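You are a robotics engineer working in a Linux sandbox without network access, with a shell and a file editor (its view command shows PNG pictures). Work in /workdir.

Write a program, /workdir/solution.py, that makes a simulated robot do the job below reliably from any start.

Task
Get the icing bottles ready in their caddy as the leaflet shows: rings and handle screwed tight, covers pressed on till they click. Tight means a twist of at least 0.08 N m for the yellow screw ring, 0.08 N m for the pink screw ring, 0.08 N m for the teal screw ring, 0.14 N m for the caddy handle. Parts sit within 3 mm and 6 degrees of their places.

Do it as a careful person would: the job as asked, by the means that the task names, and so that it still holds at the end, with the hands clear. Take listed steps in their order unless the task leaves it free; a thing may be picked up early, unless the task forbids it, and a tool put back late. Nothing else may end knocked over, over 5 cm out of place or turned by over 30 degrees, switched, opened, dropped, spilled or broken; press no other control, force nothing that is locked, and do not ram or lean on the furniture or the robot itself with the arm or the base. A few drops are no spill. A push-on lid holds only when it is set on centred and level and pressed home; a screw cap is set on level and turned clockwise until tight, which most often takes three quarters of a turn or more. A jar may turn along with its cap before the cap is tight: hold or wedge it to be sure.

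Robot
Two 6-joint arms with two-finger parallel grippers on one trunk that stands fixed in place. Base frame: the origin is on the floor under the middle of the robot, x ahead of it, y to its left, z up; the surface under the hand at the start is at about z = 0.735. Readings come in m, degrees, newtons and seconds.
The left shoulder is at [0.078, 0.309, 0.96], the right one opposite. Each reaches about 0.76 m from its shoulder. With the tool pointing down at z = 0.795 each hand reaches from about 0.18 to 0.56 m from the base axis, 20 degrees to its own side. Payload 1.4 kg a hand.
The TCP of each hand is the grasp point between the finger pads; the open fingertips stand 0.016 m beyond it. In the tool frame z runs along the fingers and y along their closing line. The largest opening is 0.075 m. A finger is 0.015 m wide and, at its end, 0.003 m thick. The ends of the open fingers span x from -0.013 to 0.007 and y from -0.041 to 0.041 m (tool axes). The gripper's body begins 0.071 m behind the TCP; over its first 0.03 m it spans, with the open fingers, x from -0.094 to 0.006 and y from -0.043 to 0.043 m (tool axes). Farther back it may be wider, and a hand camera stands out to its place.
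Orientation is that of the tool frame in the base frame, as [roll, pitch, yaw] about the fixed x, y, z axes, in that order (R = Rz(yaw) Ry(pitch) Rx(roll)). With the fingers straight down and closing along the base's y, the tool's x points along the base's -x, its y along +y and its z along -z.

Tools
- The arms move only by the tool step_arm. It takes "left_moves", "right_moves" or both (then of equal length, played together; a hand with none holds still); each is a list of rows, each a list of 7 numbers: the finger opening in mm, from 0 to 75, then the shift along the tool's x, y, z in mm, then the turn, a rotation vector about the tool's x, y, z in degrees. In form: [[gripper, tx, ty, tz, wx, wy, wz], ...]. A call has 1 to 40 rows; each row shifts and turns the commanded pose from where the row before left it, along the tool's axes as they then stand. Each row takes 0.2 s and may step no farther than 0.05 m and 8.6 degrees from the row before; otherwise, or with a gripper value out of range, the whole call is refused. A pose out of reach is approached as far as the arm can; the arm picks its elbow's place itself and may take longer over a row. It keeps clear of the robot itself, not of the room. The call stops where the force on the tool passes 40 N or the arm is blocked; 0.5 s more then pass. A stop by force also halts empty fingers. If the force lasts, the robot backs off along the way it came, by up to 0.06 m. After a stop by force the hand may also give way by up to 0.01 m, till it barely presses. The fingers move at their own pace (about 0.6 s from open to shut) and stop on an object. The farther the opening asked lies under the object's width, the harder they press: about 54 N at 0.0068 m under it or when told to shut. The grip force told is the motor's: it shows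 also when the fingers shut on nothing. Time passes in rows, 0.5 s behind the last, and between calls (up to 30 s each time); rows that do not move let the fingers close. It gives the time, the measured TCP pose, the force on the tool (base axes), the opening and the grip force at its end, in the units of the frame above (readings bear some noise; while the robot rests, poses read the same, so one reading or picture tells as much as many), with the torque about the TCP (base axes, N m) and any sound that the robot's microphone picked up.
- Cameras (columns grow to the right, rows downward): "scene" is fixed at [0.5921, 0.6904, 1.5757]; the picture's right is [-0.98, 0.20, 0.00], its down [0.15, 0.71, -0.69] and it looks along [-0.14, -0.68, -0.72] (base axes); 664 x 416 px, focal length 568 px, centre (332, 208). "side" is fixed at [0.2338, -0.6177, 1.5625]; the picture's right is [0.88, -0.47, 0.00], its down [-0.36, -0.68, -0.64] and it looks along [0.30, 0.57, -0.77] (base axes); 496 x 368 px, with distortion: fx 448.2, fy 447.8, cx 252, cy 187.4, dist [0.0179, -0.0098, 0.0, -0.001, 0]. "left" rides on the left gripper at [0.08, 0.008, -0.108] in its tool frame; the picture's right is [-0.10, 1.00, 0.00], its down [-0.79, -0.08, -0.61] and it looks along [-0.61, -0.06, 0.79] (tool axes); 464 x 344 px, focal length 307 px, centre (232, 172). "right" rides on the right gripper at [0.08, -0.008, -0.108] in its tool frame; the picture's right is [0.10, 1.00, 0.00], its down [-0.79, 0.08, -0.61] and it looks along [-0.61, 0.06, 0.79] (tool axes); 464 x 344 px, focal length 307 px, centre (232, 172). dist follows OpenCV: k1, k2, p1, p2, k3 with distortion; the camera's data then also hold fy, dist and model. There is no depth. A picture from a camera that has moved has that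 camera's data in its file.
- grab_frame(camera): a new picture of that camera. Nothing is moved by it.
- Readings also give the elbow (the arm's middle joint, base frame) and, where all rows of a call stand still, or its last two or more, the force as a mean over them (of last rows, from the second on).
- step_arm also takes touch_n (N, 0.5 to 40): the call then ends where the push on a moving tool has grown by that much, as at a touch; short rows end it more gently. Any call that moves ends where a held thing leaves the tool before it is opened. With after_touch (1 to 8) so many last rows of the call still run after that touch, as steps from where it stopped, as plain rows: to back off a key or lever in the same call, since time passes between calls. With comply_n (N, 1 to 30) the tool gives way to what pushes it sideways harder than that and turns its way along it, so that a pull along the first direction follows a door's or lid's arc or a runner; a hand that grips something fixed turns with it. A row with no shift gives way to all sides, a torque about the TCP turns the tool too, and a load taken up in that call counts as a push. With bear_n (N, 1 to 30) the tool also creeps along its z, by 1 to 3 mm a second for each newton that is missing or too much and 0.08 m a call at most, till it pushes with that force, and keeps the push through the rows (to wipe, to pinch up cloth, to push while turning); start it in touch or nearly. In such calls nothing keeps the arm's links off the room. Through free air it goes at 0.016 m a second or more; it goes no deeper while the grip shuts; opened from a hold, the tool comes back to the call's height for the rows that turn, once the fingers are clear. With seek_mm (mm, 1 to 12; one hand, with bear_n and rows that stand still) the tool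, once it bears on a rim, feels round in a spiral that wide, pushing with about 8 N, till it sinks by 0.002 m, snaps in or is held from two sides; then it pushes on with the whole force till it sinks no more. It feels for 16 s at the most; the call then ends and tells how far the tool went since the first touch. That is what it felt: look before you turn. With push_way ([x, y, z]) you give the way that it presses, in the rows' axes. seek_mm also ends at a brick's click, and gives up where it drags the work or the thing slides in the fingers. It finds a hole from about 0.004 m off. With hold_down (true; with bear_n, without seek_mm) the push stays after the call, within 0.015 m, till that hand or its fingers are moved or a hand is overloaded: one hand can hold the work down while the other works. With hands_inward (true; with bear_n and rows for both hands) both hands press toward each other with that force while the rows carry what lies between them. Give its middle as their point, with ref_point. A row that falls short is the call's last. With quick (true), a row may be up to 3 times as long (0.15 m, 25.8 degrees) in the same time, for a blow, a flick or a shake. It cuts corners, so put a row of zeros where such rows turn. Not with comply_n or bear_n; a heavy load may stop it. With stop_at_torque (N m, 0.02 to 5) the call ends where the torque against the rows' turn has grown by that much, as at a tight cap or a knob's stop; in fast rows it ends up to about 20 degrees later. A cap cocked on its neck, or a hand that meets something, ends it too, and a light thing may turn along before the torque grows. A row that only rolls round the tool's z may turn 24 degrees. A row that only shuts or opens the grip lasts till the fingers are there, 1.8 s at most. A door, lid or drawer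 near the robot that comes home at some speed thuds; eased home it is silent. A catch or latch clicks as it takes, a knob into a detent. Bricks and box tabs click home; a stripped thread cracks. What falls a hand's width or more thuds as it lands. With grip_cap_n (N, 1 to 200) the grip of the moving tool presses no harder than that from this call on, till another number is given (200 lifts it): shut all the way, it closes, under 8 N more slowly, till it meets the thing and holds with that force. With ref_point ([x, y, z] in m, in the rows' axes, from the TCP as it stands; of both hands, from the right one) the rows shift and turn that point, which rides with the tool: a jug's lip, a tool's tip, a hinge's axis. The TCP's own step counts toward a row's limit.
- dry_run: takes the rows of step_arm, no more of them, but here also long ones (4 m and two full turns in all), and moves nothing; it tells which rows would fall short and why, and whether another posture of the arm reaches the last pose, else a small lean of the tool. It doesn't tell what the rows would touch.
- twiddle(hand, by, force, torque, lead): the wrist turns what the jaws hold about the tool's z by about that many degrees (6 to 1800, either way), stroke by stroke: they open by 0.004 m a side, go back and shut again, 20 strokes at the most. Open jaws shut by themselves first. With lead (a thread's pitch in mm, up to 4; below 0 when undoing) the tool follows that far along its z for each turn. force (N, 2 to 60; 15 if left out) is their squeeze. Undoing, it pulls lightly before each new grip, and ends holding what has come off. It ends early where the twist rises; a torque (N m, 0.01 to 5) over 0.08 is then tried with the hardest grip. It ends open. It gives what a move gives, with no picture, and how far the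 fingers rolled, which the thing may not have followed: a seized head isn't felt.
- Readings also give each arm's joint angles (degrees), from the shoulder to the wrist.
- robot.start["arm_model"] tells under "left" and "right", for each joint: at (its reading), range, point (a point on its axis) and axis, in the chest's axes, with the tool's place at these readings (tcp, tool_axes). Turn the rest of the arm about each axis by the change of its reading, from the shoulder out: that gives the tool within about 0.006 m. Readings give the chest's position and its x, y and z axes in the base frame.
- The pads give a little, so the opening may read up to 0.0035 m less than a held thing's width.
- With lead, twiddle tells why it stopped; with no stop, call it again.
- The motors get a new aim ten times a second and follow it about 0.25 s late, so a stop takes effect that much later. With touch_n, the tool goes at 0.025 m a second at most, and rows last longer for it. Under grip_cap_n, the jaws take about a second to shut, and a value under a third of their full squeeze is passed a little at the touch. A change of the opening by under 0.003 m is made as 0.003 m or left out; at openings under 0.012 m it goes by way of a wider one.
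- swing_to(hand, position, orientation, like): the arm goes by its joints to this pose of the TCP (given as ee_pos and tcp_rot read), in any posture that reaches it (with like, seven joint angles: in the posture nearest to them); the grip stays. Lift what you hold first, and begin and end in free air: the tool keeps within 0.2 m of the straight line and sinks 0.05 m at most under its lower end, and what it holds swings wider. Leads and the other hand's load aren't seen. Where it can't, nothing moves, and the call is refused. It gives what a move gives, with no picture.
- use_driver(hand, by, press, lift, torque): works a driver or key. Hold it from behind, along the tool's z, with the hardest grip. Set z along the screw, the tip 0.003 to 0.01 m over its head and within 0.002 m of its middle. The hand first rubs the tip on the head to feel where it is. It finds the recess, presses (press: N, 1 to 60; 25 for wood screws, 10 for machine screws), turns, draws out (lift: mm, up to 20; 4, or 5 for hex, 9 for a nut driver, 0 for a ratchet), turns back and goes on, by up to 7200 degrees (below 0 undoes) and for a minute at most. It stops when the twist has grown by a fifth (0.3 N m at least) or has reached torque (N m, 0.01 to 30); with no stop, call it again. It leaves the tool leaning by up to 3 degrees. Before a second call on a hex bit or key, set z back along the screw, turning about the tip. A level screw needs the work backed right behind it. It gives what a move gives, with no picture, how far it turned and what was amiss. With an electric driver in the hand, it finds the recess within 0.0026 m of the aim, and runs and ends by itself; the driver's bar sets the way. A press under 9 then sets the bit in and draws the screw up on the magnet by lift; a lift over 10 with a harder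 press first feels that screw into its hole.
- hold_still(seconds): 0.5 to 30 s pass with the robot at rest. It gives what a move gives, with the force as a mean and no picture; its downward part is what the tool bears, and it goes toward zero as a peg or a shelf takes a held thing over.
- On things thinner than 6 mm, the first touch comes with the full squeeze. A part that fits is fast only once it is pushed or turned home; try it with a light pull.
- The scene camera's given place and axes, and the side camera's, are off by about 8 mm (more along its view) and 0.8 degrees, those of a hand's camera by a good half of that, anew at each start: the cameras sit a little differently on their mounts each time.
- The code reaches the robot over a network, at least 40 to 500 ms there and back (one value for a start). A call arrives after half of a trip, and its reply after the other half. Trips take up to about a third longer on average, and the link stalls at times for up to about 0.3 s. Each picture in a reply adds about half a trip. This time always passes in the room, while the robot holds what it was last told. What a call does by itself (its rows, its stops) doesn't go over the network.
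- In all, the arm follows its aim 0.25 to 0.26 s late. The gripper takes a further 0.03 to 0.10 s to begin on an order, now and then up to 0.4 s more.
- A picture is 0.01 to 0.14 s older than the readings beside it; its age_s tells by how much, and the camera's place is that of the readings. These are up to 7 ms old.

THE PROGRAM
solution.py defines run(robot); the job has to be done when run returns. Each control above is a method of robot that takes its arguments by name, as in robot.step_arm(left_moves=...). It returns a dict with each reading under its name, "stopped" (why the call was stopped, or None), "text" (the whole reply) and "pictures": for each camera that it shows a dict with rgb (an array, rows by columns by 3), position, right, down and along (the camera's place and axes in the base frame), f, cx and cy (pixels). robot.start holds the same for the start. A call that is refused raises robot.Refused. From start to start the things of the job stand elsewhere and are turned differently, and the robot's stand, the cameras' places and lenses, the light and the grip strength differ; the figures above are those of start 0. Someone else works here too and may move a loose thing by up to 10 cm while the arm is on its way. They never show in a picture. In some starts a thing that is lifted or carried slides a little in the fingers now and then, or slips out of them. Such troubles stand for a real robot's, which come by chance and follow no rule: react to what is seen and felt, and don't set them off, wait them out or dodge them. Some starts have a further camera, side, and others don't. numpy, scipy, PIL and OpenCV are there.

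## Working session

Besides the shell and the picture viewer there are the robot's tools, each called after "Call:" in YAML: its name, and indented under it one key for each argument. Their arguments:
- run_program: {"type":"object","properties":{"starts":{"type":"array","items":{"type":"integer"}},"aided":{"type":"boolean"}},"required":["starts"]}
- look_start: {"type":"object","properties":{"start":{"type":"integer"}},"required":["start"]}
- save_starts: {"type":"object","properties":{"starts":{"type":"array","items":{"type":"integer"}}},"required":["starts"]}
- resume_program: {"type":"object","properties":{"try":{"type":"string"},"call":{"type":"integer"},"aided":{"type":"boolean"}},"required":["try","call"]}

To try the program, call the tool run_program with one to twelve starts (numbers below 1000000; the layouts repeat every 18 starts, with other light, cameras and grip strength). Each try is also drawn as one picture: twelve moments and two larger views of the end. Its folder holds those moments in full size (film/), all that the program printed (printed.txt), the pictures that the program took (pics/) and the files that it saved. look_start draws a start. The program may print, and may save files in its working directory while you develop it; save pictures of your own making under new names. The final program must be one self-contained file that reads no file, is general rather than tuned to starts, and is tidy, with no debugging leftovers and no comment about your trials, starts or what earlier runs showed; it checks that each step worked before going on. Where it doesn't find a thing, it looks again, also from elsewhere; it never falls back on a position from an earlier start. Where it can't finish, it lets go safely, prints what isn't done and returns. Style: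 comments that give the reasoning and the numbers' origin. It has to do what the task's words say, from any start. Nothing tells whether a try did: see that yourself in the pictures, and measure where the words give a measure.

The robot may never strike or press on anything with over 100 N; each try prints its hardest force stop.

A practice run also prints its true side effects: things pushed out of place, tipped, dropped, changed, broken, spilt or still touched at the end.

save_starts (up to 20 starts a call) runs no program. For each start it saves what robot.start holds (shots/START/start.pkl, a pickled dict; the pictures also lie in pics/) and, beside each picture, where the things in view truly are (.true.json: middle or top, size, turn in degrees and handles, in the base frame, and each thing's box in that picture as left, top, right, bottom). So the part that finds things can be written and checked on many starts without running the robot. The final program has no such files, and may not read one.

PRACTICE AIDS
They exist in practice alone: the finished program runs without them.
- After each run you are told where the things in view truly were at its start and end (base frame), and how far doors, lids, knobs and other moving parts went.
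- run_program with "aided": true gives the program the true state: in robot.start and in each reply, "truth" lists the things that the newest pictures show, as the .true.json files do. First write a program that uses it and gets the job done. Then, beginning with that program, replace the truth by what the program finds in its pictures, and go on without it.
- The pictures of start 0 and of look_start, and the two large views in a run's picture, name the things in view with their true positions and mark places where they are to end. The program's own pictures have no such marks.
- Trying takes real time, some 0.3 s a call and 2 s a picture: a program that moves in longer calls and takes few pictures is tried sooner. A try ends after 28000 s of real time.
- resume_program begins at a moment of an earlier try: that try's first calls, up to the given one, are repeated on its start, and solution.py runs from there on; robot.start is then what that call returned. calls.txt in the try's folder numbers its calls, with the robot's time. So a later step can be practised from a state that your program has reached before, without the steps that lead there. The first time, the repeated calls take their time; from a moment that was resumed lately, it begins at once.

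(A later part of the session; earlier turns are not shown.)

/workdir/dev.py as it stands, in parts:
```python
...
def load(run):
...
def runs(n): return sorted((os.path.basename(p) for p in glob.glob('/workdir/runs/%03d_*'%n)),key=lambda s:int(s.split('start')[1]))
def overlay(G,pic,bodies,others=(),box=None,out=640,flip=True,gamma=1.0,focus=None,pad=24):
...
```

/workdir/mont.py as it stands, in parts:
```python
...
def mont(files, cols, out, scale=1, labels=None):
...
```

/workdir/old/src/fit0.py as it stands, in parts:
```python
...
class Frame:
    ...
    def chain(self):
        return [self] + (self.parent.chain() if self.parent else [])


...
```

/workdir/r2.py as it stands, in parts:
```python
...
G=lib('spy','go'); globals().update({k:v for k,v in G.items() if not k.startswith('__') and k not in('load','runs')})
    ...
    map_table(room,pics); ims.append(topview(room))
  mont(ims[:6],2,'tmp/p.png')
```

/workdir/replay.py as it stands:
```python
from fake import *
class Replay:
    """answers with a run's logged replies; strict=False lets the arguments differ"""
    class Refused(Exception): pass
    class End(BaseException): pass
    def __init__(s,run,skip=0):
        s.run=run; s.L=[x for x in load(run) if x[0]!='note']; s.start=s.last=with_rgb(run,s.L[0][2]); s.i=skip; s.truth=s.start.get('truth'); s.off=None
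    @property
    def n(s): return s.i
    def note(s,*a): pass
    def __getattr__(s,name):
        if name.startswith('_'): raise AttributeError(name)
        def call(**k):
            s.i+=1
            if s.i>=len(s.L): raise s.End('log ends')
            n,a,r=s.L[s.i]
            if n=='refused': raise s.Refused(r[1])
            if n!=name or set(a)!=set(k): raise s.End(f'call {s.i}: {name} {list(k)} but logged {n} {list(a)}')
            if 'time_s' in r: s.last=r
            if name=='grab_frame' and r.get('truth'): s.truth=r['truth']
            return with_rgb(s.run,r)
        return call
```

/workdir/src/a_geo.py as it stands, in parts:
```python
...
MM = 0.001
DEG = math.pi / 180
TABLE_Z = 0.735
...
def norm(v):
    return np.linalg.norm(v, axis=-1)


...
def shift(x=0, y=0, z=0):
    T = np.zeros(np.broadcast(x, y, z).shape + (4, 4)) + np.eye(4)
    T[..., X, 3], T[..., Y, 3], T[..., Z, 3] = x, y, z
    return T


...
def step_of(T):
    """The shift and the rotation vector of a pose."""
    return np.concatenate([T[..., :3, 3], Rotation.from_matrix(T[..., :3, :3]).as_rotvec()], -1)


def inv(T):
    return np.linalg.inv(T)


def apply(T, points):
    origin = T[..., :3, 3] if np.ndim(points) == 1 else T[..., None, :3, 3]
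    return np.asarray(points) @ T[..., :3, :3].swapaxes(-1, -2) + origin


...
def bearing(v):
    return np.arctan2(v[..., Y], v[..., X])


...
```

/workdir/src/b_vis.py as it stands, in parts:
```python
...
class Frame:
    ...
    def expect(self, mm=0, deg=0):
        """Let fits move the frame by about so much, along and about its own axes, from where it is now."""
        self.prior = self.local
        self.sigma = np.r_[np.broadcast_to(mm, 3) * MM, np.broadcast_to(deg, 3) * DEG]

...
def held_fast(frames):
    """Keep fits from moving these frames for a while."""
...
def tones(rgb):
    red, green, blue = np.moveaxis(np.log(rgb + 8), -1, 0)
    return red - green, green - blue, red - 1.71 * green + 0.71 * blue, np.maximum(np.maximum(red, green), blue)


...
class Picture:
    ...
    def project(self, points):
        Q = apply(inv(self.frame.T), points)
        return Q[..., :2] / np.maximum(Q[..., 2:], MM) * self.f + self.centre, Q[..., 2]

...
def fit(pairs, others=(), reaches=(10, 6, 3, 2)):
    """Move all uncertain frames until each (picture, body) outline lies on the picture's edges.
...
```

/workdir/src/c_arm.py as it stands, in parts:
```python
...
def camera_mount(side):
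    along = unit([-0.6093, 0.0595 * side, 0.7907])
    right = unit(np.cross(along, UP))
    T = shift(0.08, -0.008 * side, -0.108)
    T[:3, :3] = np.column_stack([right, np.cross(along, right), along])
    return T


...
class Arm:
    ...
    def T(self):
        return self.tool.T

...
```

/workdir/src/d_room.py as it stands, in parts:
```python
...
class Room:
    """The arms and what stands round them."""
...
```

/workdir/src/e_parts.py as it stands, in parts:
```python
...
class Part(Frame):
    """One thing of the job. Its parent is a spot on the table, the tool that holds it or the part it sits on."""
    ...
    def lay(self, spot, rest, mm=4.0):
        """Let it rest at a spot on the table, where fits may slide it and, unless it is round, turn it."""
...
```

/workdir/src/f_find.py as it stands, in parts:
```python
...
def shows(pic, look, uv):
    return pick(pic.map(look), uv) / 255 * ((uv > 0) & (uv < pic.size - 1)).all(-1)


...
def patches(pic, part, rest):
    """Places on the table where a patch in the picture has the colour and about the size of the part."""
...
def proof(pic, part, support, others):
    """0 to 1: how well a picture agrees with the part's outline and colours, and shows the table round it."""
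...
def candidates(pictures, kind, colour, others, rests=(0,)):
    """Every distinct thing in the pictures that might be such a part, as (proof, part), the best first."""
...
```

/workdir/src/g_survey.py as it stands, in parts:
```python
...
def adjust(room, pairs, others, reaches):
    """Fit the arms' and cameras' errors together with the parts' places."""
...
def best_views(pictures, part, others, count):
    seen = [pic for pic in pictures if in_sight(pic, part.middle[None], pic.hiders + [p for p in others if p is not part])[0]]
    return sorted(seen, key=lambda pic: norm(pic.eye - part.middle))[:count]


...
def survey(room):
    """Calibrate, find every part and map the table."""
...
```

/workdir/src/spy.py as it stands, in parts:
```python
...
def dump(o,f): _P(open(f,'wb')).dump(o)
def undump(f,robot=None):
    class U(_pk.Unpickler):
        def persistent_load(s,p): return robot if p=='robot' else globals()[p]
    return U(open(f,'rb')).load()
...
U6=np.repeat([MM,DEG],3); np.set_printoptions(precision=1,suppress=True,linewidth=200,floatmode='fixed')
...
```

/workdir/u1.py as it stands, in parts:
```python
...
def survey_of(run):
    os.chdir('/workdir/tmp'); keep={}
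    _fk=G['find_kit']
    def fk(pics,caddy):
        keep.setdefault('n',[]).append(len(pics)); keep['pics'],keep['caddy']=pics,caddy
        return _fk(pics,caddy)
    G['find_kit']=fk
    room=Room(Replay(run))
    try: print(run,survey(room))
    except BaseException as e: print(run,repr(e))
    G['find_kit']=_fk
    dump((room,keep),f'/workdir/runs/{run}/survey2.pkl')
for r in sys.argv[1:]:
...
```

```bash
cd /workdir && cat > u2.py <<'EOF'
from r2 import *
TR={'019_start101':[(0.475,-0.341),(0.526,-0.104),(0.593,-0.184)],'019_start106':[(0.486,0.184),(0.672,-0.16),(0.693,0.088)]}
ims=[];labs=[]
for run,tr in TR.items():
    room,keep=undump(f'runs/{run}/survey2.pkl'); pics=keep['pics']; print(run,keep['n'],[a.gain.round(3).tolist() for a in room.arms])
    others=[p for p in room.parts if p.kind!='nozzle']
    with held_fast(p.frame.parent for p in pics):
        f=candidates(pics,'nozzle',None,others)
        print([('%.2f'%s,(p.middle/MM).round().tolist()) for s,p in f[:7]])
        for t in tr:
            p=Part('nozzle').lay(shift(*t,TABLE_Z),0); vs=best_views(pics,p,others,6)
            sup=fit([(v,p) for v in vs],others,(6,3))
            print(t,(p.middle/MM).round().tolist())
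            for v,s in zip(vs,sup):
                m=[shows(v,l,v.project(apply(p.T,pts))[0]).mean() for l,pts in p.marks]
                pl=patches(v,p,0); 
                print('   d %.2f sup %.2f grey %.2f spot %.2f proof %.2f patch %s'%(norm(v.eye-p.middle),s.mean() if len(s) else 0,*m,proof(v,p,s,others),len(pl) and '%.0f'%(norm((pl-p.middle)[:,:2]).min()/MM)))
                uv=v.project(p.middle)[0]; ims.append(overlay(G,v,[],box=(uv[0]-30,uv[1]-30,60,60),out=180)); labs.append('%s %.2f'%(run[-3:],proof(v,p,s,others)))
mont(ims,6,'tmp/p.png',labels=labs)
EOF
python3 u2.py
```

```text
019_start101 [32, 42, 52] [[1.036, 1.021, 0.942], [1.049, 1.015, 0.936]]
[('0.60', [594.0, -183.0, 752.0]), ('0.56', [476.0, -341.0, 752.0]), ('0.38', [526.0, -103.0, 752.0]), ('0.29', [361.0, 296.0, 752.0]), ('0.26', [349.0, -209.0, 752.0]), ('0.24', [447.0, -599.0, 752.0]), ('0.19', [482.0, 292.0, 752.0])]
(0.475, -0.341) [476.0, -341.0, 752.0]
   d 0.31 sup 0.47 grey 0.21 spot 1.00 proof 0.52 patch 9
   d 0.34 sup 0.34 grey 0.89 spot 1.00 proof 0.35 patch 11
   d 0.34 sup 0.45 grey 0.67 spot 1.00 proof 0.60 patch 5
   d 0.35 sup 0.38 grey 0.79 spot 1.00 proof 0.43 patch 5
   d 0.36 sup 0.42 grey 0.60 spot 1.00 proof 0.56 patch 5
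   d 0.36 sup 0.37 grey 0.66 spot 1.00 proof 0.54 patch 5
(0.526, -0.104) [526.0, -103.0, 752.0]
   d 0.34 sup 0.40 grey 0.63 spot 1.00 proof 0.22 patch 80
   d 0.34 sup 0.39 grey 0.83 spot 1.00 proof 0.09 patch 68
   d 0.35 sup 0.49 grey 0.75 spot 1.00 proof 0.46 patch 15
   d 0.36 sup 0.42 grey 0.66 spot 1.00 proof 0.30 patch 16
   d 0.37 sup 0.30 grey 0.60 spot 1.00 proof 0.48 patch 5
   d 0.37 sup 0.38 grey 0.46 spot 1.00 proof 0.52 patch 7
(0.593, -0.184) [593.0, -183.0, 752.0]
   d 0.31 sup 0.34 grey 0.07 spot 1.00 proof 0.41 patch 19
   d 0.31 sup 0.44 grey 0.00 spot 1.00 proof 0.45 patch 20
   d 0.34 sup 0.36 grey 0.60 spot 1.00 proof 0.53 patch 5
   d 0.35 sup 0.34 grey 0.60 spot 1.00 proof 0.52 patch 6
   d 0.38 sup 0.60 grey 0.67 spot 1.00 proof 0.68 patch 5
   d 0.39 sup 0.39 grey 0.34 spot 1.00 proof 0.50 patch 5
019_start106 [32, 42, 52] [[0.991, 1.009, 1.0], [0.945, 1.022, 1.033]]
[('0.61', [487.0, 183.0, 752.0]), ('0.51', [695.0, 90.0, 752.0]), ('0.30', [648.0, -165.0, 752.0]), ('0.26', [532.0, -390.0, 752.0]), ('0.25', [717.0, -385.0, 752.0]), ('0.23', [487.0, 155.0, 752.0]), ('0.22', [412.0, 292.0, 752.0])]
(0.486, 0.184) [487.0, 183.0, 752.0]
   d 0.33 sup 0.27 grey 0.57 spot 1.00 proof 0.45 patch 6
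   d 0.34 sup 0.46 grey 0.79 spot 1.00 proof 0.62 patch 5
   d 0.34 sup 0.42 grey 0.62 spot 1.00 proof 0.58 patch 5
   d 0.36 sup 0.03 grey 0.00 spot 0.00 proof 0.00 patch 34
   d 0.38 sup 0.07 grey 0.12 spot 0.00 proof 0.05 patch 13
   d 0.38 sup 0.48 grey 0.52 spot 1.00 proof 0.58 patch 24
(0.672, -0.16) [675.0, -160.0, 752.0]
   d 0.37 sup 0.03 grey 0.00 spot 0.01 proof 0.01 patch 33
   d 0.40 sup 0.07 grey 0.01 spot 0.00 proof 0.01 patch 15
   d 0.41 sup 0.10 grey 0.00 spot 0.00 proof 0.00 patch 31
   d 0.41 sup 0.19 grey 0.33 spot 0.04 proof 0.09 patch 3
   d 0.45 sup 0.08 grey 0.00 spot 0.21 proof 0.08 patch 28
   d 0.46 sup 0.08 grey 0.05 spot 0.00 proof 0.04 patch 22
(0.693, 0.088) [694.0, 90.0, 752.0]
   d 0.38 sup 0.28 grey 0.38 spot 0.62 proof 0.37 patch 4
   d 0.39 sup 0.28 grey 0.53 spot 1.00 proof 0.35 patch 5
   d 0.40 sup 0.31 grey 0.48 spot 1.00 proof 0.47 patch 4
   d 0.41 sup 0.30 grey 0.61 spot 0.93 proof 0.45 patch 4
   d 0.42 sup 0.15 grey 0.36 spot 0.50 proof 0.25 patch 8
   d 0.42 sup 0.30 grey 0.30 spot 0.71 proof 0.38 patch 6
```

View /workdir/tmp/p.png

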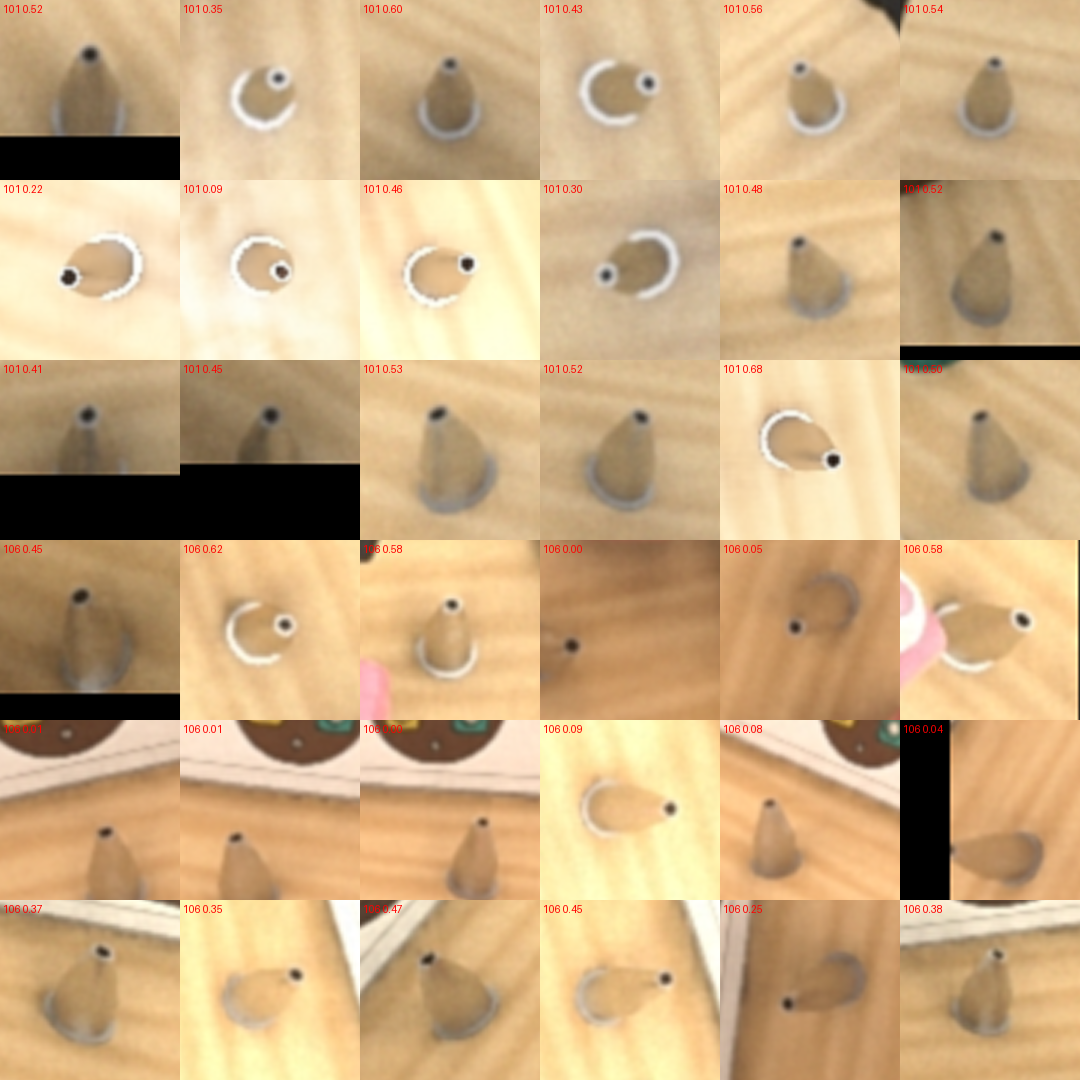

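```bash
cd /workdir && cat > u3.py <<'EOF'
from r2 import *
room,keep=undump(f'runs/019_start106/survey2.pkl'); pics=keep['pics']; caddy=keep['caddy']
for a in room.arms: print(a.hand,a.chain.zero/DEG,step_of(inv(camera_mount(a.side))@a.camera.local)/U6,a.gain.round(3).tolist())
ims=[];labs=[]
for k,p in enumerate(pics[:32]):
    side='R' if p.frame.frame is room.arms[1].camera else 'L'
    if side=='R' or k in(0,18): ims.append(overlay(G,p,[caddy],out=320)); labs.append('%d %s'%(k,side))
mont(ims,4,'tmp/p.png',labels=labs)
EOF
python3 u3.py
```

```text
left [-0.2 -0.5  0.3  0.6  0.8 -2.5] [-3.4  3.1  6.2 -0.0  0.0 -0.0] [0.991, 1.009, 1.0]
right [-1.8 -0.4 -1.6  0.7 -3.1 -4.8] [ 2.7  1.8 -0.5 -0.6 -0.0  0.3] [0.945, 1.022, 1.033]
```

View /workdir/tmp/p.png

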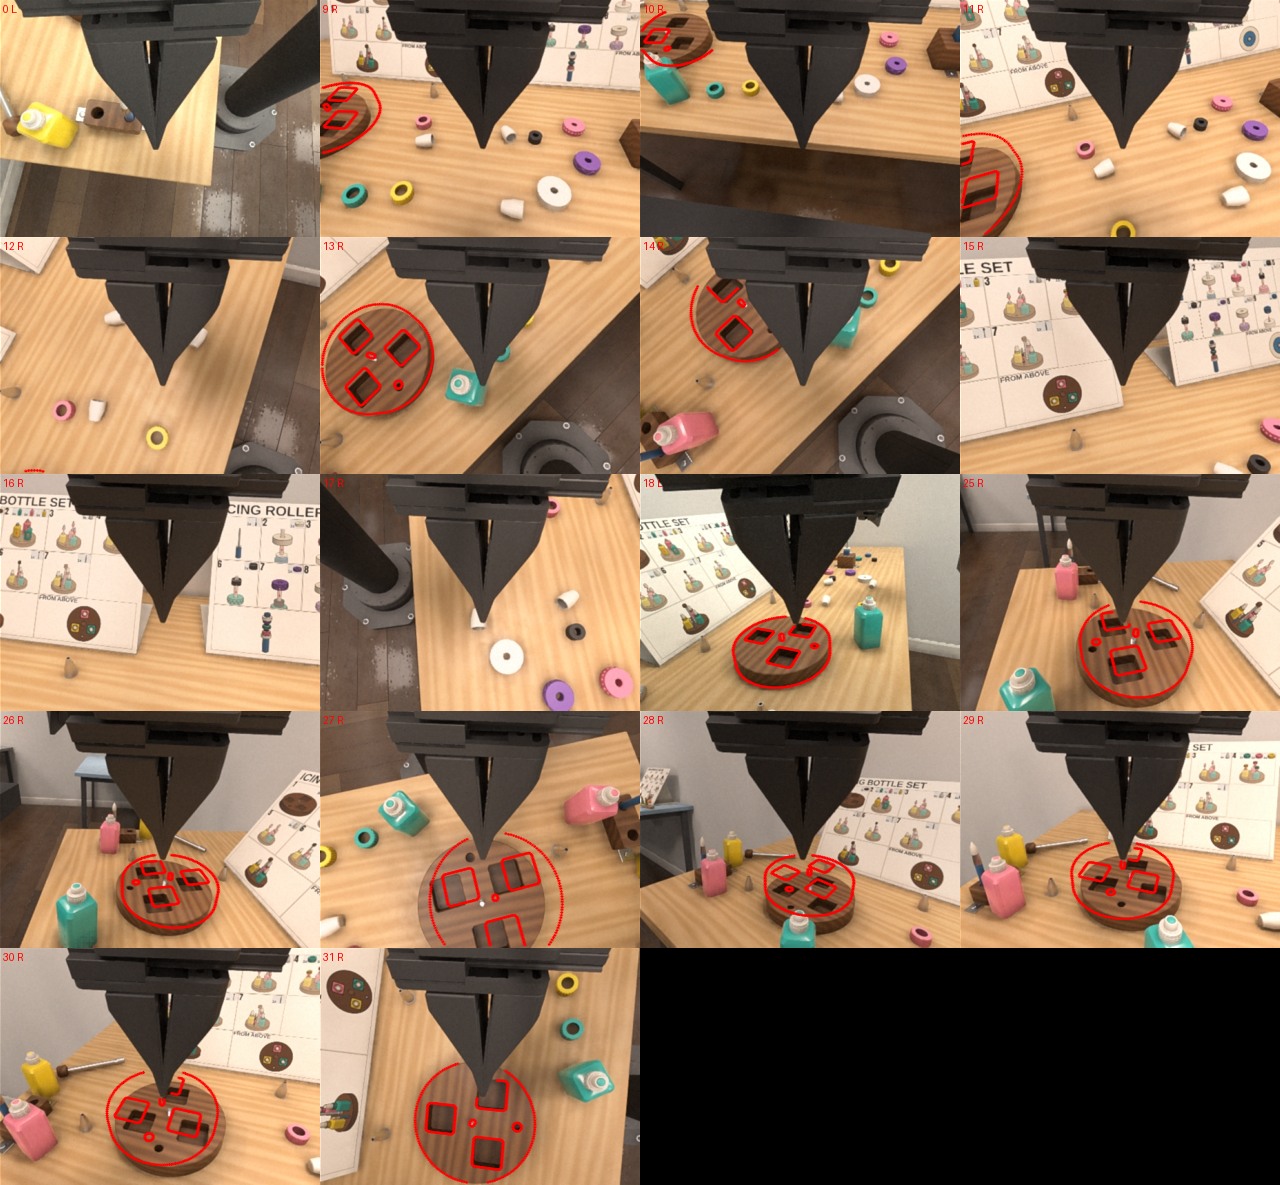

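Call:
save_starts:
  starts: [200,201,202,203,204,205,206,207,208,209,210,211,212,213,214,215,216,217,218,219]

```text
shots/200: start.pkl, pics/000_scene.true.json, pics/000_right.true.json, pics/000_left.true.json, pics/000_side.true.json
shots/201: start.pkl, pics/000_scene.true.json, pics/000_right.true.json, pics/000_left.true.json, pics/000_side.true.json
shots/202: start.pkl, pics/000_scene.true.json, pics/000_right.true.json, pics/000_left.true.json, pics/000_side.true.json
shots/203: start.pkl, pics/000_scene.true.json, pics/000_right.true.json, pics/000_left.true.json, pics/000_side.true.json
shots/204: start.pkl, pics/000_scene.true.json, pics/000_right.true.json, pics/000_left.true.json, pics/000_side.true.json
shots/205: start.pkl, pics/000_scene.true.json, pics/000_right.true.json, pics/000_left.true.json, pics/000_side.true.json
shots/206: start.pkl, pics/000_scene.true.json, pics/000_right.true.json, pics/000_left.true.json, pics/000_side.true.json
shots/207: start.pkl, pics/000_scene.true.json, pics/000_right.true.json, pics/000_left.true.json, pics/000_side.true.json
shots/208: start.pkl, pics/000_scene.true.json, pics/000_right.true.json, pics/000_left.true.json, pics/000_side.true.json
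shots/209: start.pkl, pics/000_scene.true.json, pics/000_right.true.json, pics/000_left.true.json, pics/000_side.true.json
shots/210: start.pkl, pics/000_scene.true.json, pics/000_right.true.json, pics/000_left.true.json, pics/000_side.true.json
shots/211: start.pkl, pics/000_scene.true.json, pics/000_right.true.json, pics/000_left.true.json, pics/000_side.true.json
shots/212: start.pkl, pics/000_scene.true.json, pics/000_right.true.json, pics/000_left.true.json, pics/000_side.true.json
shots/213: start.pkl, pics/000_scene.true.json, pics/000_right.true.json, pics/000_left.true.json, pics/000_side.true.json
shots/214: start.pkl, pics/000_scene.true.json, pics/000_right.true.json, pics/000_left.true.json, pics/000_side.true.json
shots/215: start.pkl, pics/000_scene.true.json, pics/000_right.true.json, pics/000_left.true.json, pics/000_side.true.json
shots/216: start.pkl, pics/000_scene.true.json, pics/000_right.true.json, pics/000_left.true.json, pics/000_side.true.json
shots/217: start.pkl, pics/000_scene.true.json, pics/000_right.true.json, pics/000_left.true.json, pics/000_side.true.json
shots/218: start.pkl, pics/000_scene.true.json, pics/000_right.true.json, pics/000_left.true.json, pics/000_side.true.json
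shots/219: start.pkl, pics/000_scene.true.json, pics/000_right.true.json, pics/000_left.true.json, pics/000_side.true.json
```

Call:
save_starts:
  starts: [220,221,222,223,224,225,226,227,228,229,230,231,232,233,234,235,236,237,238,239]

```text
shots/220: start.pkl, pics/000_scene.true.json, pics/000_right.true.json, pics/000_left.true.json, pics/000_side.true.json
shots/221: start.pkl, pics/000_scene.true.json, pics/000_right.true.json, pics/000_left.true.json, pics/000_side.true.json
shots/222: start.pkl, pics/000_scene.true.json, pics/000_right.true.json, pics/000_left.true.json, pics/000_side.true.json
shots/223: start.pkl, pics/000_scene.true.json, pics/000_right.true.json, pics/000_left.true.json, pics/000_side.true.json
shots/224: start.pkl, pics/000_scene.true.json, pics/000_right.true.json, pics/000_left.true.json, pics/000_side.true.json
shots/225: start.pkl, pics/000_scene.true.json, pics/000_right.true.json, pics/000_left.true.json, pics/000_side.true.json
shots/226: start.pkl, pics/000_scene.true.json, pics/000_right.true.json, pics/000_left.true.json, pics/000_side.true.json
shots/227: start.pkl, pics/000_scene.true.json, pics/000_right.true.json, pics/000_left.true.json, pics/000_side.true.json
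shots/228: start.pkl, pics/000_scene.true.json, pics/000_right.true.json, pics/000_left.true.json, pics/000_side.true.json
shots/229: start.pkl, pics/000_scene.true.json, pics/000_right.true.json, pics/000_left.true.json, pics/000_side.true.json
shots/230: start.pkl, pics/000_scene.true.json, pics/000_right.true.json, pics/000_left.true.json, pics/000_side.true.json
shots/231: start.pkl, pics/000_scene.true.json, pics/000_right.true.json, pics/000_left.true.json, pics/000_side.true.json
shots/232: start.pkl, pics/000_scene.true.json, pics/000_right.true.json, pics/000_left.true.json, pics/000_side.true.json
shots/233: start.pkl, pics/000_scene.true.json, pics/000_right.true.json, pics/000_left.true.json, pics/000_side.true.json
shots/234: start.pkl, pics/000_scene.true.json, pics/000_right.true.json, pics/000_left.true.json, pics/000_side.true.json
shots/235: start.pkl, pics/000_scene.true.json, pics/000_right.true.json, pics/000_left.true.json, pics/000_side.true.json
shots/236: start.pkl, pics/000_scene.true.json, pics/000_right.true.json, pics/000_left.true.json, pics/000_side.true.json
shots/237: start.pkl, pics/000_scene.true.json, pics/000_right.true.json, pics/000_left.true.json, pics/000_side.true.json
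shots/238: start.pkl, pics/000_scene.true.json, pics/000_right.true.json, pics/000_left.true.json, pics/000_side.true.json
shots/239: start.pkl, pics/000_scene.true.json, pics/000_right.true.json, pics/000_left.true.json, pics/000_side.true.json
```

```bash
cd /workdir && cat > u4.py <<'EOF'
from r2 import *
rows=[]
def stats(rgbs):
    rgb=np.vstack([cv2.GaussianBlur(r,(0,0),0.6)[::4,::4].reshape(-1,3) for r in rgbs]).astype(np.float32)
    a,b,_,br=tones(rgb); m=(a>-0.1)&(a<0.55)&(b>0.12)&(b<0.65)&(br>5.0)&(rgb.max(1)<250)
    return np.median(a[m]),np.median(b[m]),np.median(br[m]),m.mean(),(rgb.max(1)>=250).mean()
ims=[]
for s in sorted(os.listdir('shots'),key=int):
    st=pickle.load(open(f'shots/{s}/start.pkl','rb'))
    for c in('left','right'):
        r=np.asarray(st['pictures'][c]['rgb']); rows.append((int(s),c=='right',*stats([r]))); ims.append(r)
R=np.array(rows); np.set_printoptions(precision=3)
print(len(R)); print(np.percentile(R[:,2:],[0,2,10,50,90,98,100],axis=0))
print('corr L/R',[np.corrcoef(R[::2,k],R[1::2,k])[0,1].round(2) for k in(2,3,4)])
sel=np.r_[np.argsort(R[:,2])[[0,1,-2,-1]],np.argsort(R[:,3])[[0,1,-2,-1]],np.argsort(R[:,4])[[0,1]],np.argsort(R[:,6])[[-2,-1]]]
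mont([ims[k][::-1,::-1] for k in sel],4,'tmp/p.png',0.65,['%d %d a%.2f b%.2f br%.2f'%tuple(R[k,:5]) for k in sel])
for run in runs(18)+runs(19):
    L=load(run); out=run
    for c in('left','right'):
        fs=[x[2]['pictures'][c]['file'] for x in L[1:140] if x[0]=='grab_frame' and c in x[2]['pictures']][:14]
        rg=[np.array(Image.open(f).convert('RGB')) for f in fs]; per=np.array([stats([r]) for r in rg])
        out+='  a%.2f b%.2f br%.2f n%.2f sat%.2f'%stats(rg)+' (sd %.3f %.3f %.2f)'%tuple(np.nanstd(per[:,:3],0))
    print(out)
EOF
python3 u4.py 2>&1 | grep -v Warn
```

```text
116
[[0.106 0.210 5.198 0.103 0.000]
 [0.115 0.222 5.220 0.155 0.000]
 [0.133 0.262 5.265 0.201 0.000]
 [0.176 0.296 5.361 0.480 0.002]
 [0.217 0.345 5.445 0.591 0.107]
 [0.233 0.372 5.474 0.619 0.278]
 [0.248 0.396 5.493 0.632 0.395]]
corr L/R [np.float64(0.36), np.float64(0.71), np.float64(0.19)]
018_start1  a0.18 b0.31 br5.39 n0.38 sat0.03 (sd 0.008 0.016 0.05)  a0.16 b0.30 br5.41 n0.43 sat0.18 (sd 0.003 0.008 0.05)
018_start2  a0.17 b0.34 br5.34 n0.35 sat0.03 (sd 0.006 0.013 0.08)  a0.17 b0.35 br5.37 n0.48 sat0.02 (sd 0.003 0.007 0.06)
018_start4  a0.18 b0.32 br5.43 n0.21 sat0.10 (sd 0.010 0.015 0.05)  a0.16 b0.30 br5.32 n0.38 sat0.00 (sd 0.005 0.011 0.07)
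018_start5  a0.18 b0.30 br5.35 n0.39 sat0.07 (sd 0.005 0.016 0.07)  a0.17 b0.29 br5.40 n0.51 sat0.04 (sd 0.003 0.009 0.06)
018_start7  a0.20 b0.31 br5.29 n0.35 sat0.00 (sd 0.004 0.015 0.04)  a0.20 b0.33 br5.30 n0.49 sat0.00 (sd 0.003 0.008 0.05)
018_start8  a0.13 b0.28 br5.43 n0.35 sat0.05 (sd 0.033 0.033 0.11)  a0.25 b0.34 br5.48 n0.40 sat0.19 (sd 0.025 0.043 0.03)
018_start10  a0.15 b0.26 br5.25 n0.39 sat0.00 (sd 0.004 0.018 0.09)  a0.14 b0.27 br5.35 n0.49 sat0.01 (sd 0.003 0.008 0.07)
018_start13  a0.10 b0.26 br5.24 n0.45 sat0.00 (sd 0.009 0.016 0.09)  a0.20 b0.31 br5.43 n0.44 sat0.15 (sd 0.004 0.010 0.06)
018_start14  a0.20 b0.34 br5.32 n0.45 sat0.02 (sd 0.008 0.013 0.08)  a0.22 b0.35 br5.41 n0.53 sat0.01 (sd 0.004 0.009 0.05)
018_start15  a0.18 b0.28 br5.36 n0.35 sat0.02 (sd 0.006 0.016 0.08)  a0.17 b0.29 br5.35 n0.46 sat0.00 (sd 0.005 0.010 0.06)
018_start16  a0.19 b0.31 br5.35 n0.33 sat0.01 (sd 0.005 0.012 0.07)  a0.17 b0.30 br5.30 n0.44 sat0.00 (sd 0.002 0.007 0.05)
018_start17  a0.18 b0.28 br5.23 n0.32 sat0.00 (sd 0.005 0.019 0.06)  a0.20 b0.30 br5.30 n0.47 sat0.00 (sd 0.003 0.009 0.06)
019_start100  a0.19 b0.29 br5.41 n0.30 sat0.11 (sd 0.005 0.019 0.04)  a0.19 b0.28 br5.33 n0.49 sat0.00 (sd 0.003 0.008 0.06)
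019_start101  a0.16 b0.25 br5.40 n0.34 sat0.09 (sd 0.009 0.016 0.06)  a0.15 b0.26 br5.37 n0.52 sat0.02 (sd 0.004 0.007 0.06)
019_start102  a0.18 b0.26 br5.27 n0.36 sat0.00 (sd 0.004 0.017 0.07)  a0.17 b0.28 br5.30 n0.52 sat0.00 (sd 0.003 0.009 0.08)
019_start103  a0.19 b0.34 br5.33 n0.48 sat0.01 (sd 0.005 0.014 0.07)  a0.19 b0.35 br5.32 n0.50 sat0.01 (sd 0.002 0.008 0.04)
019_start104  a0.18 b0.31 br5.39 n0.46 sat0.03 (sd 0.010 0.014 0.04)  a0.18 b0.31 br5.41 n0.49 sat0.04 (sd 0.003 0.008 0.03)
019_start105  a0.20 b0.31 br5.44 n0.29 sat0.10 (sd 0.006 0.012 0.04)  a0.17 b0.28 br5.43 n0.39 sat0.12 (sd 0.008 0.010 0.06)
019_start106  a0.20 b0.33 br5.42 n0.20 sat0.20 (sd 0.022 0.028 0.06)  a0.26 b0.34 br5.46 n0.39 sat0.14 (sd 0.004 0.005 0.05)
019_start107  a0.16 b0.25 br5.40 n0.32 sat0.04 (sd 0.008 0.018 0.05)  a0.15 b0.26 br5.36 n0.50 sat0.01 (sd 0.008 0.011 0.07)
019_start108  a0.15 b0.25 br5.36 n0.35 sat0.01 (sd 0.010 0.017 0.09)  a0.15 b0.26 br5.31 n0.47 sat0.01 (sd 0.003 0.007 0.04)
019_start109  a0.15 b0.23 br5.34 n0.42 sat0.01 (sd 0.003 0.013 0.05)  a0.16 b0.26 br5.32 n0.50 sat0.01 (sd 0.003 0.007 0.06)
019_start110  a0.22 b0.34 br5.20 n0.33 sat0.00 (sd 0.006 0.011 0.06)  a0.17 b0.33 br5.43 n0.46 sat0.06 (sd 0.003 0.008 0.06)
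019_start111  a0.17 b0.28 br5.24 n0.33 sat0.00 (sd 0.008 0.017 0.07)  a0.16 b0.26 br5.33 n0.51 sat0.01 (sd 0.003 0.009 0.07)
```

View /workdir/tmp/p.png

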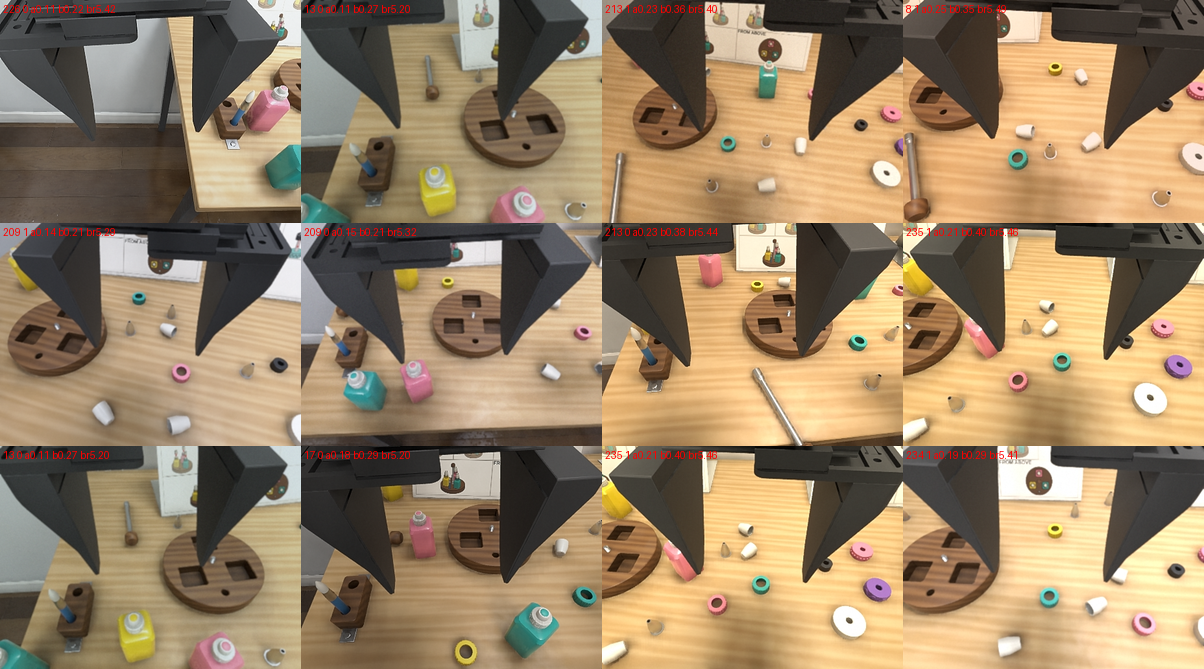

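```bash
cd /workdir && cat > u5.py <<'EOF'
"""replay up to the calibration's adjust, keep the state"""
from r2 import *
class Stop(BaseException): pass
def pre(run):
    os.chdir('/workdir/tmp')
    def adj(room,pairs,others,reaches):
        dump((room,pairs),f'/workdir/runs/{run}/precal.pkl'); raise Stop
    G['adjust']=adj
    try: survey(Room(Replay(run)))
    except Stop: print(run,'ok')
    except BaseException as e: print(run,repr(e))
for r in (runs(18)+runs(19))[int(sys.argv[1])::2]: pre(r)
EOF
(timeout 570 python3 u5.py 0 & timeout 570 python3 u5.py 1; wait) | tr '\n' ' '
```

```text
018_start2 ok 018_start5 End("call 44: grab_frame ['camera'] but logged step_arm ['right_moves']") 018_start8 ok 018_start13 ok 018_start15 ok 018_start17 ok 019_start101 ok 019_start103 ok 019_start105 ok 019_start107 ok 019_start109 ok 019_start111 ok 018_start1 ok 018_start4 ok 018_start7 ok 018_start10 ok 018_start14 End("call 84: hold_still ['seconds'] but logged step_arm ['left_moves']") 018_start16 ok 019_start100 ok 019_start102 ok 019_start104 ok 019_start106 ok 019_start108 ok 019_start110 ok 
```

```bash
cd /workdir && ls runs/*/precal.pkl | wc -l && cat > u6.py <<'EOF'
from r2 import *
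room,pairs=undump('runs/019_start106/precal.pkl'); caddy=pairs[0][1]
print(caddy.T[:3,3]/MM,bearing(caddy.T[:3,0])/DEG)
ims=[overlay(G,p,[caddy],out=300) for p,_ in pairs[7:]]
for reaches in ((40,),(30,),(20,14),(10,6,6,3,2)):
    if reaches==(40,): caddy.parent.expect((30, 30, 0.3), (0, 0, 8))
    sup=adjust(room,pairs,(),reaches)
    print(reaches,[a.chain.zero/DEG for a in room.arms],caddy.T[:3,3]/MM,' '.join('%.2f'%s.mean() for s in sup))
    if reaches==(40,): ims+=[0*ims[0]]+[overlay(G,p,[caddy],out=300) for p,_ in pairs[7:]]
mont(ims,4,'tmp/p.png')
EOF
python3 u6.py
```

```text
22
[533.8  45.5 735.0] -86.13144586189115
(40,) [array([ 0.3, -0.2,  0.4,  0.5,  0.9, -0.7]), array([-0.9, -0.4, -0.3,  0.8, -1.4, -0.8])] [529.6  41.2 734.9] 0.69 0.76 0.67 0.65 0.58 0.56 0.67 0.30 0.31 0.24 0.30 0.30 0.27 0.35
(30,) [array([ 0.6, -0.2,  0.4,  0.6,  1.0, -1.6]), array([-1.3, -0.7, -0.4,  0.6, -3.0, -0.9])] [527.6  40.0 734.9] 0.69 0.77 0.73 0.69 0.67 0.66 0.74 0.27 0.31 0.18 0.28 0.28 0.25 0.58
(20, 14) [array([ 0.8, -0.4,  0.5,  0.5,  1.0, -2.2]), array([-1.3, -0.4, -0.3, -0.1, -3.4, -1.9])] [528.2  38.5 735.0] 0.67 0.76 0.72 0.68 0.66 0.65 0.73 0.22 0.26 0.13 0.24 0.22 0.20 0.69
(10, 6, 6, 3, 2) [array([ 0.2, -0.5,  0.5,  0.3,  0.9, -2.0]), array([-1.5, -0.7, -0.3,  0.1, -3.2, -4.6])] [530.9  39.0 734.9] 0.49 0.55 0.54 0.46 0.46 0.37 0.51 0.06 0.06 0.07 0.07 0.06 0.06 0.42
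```

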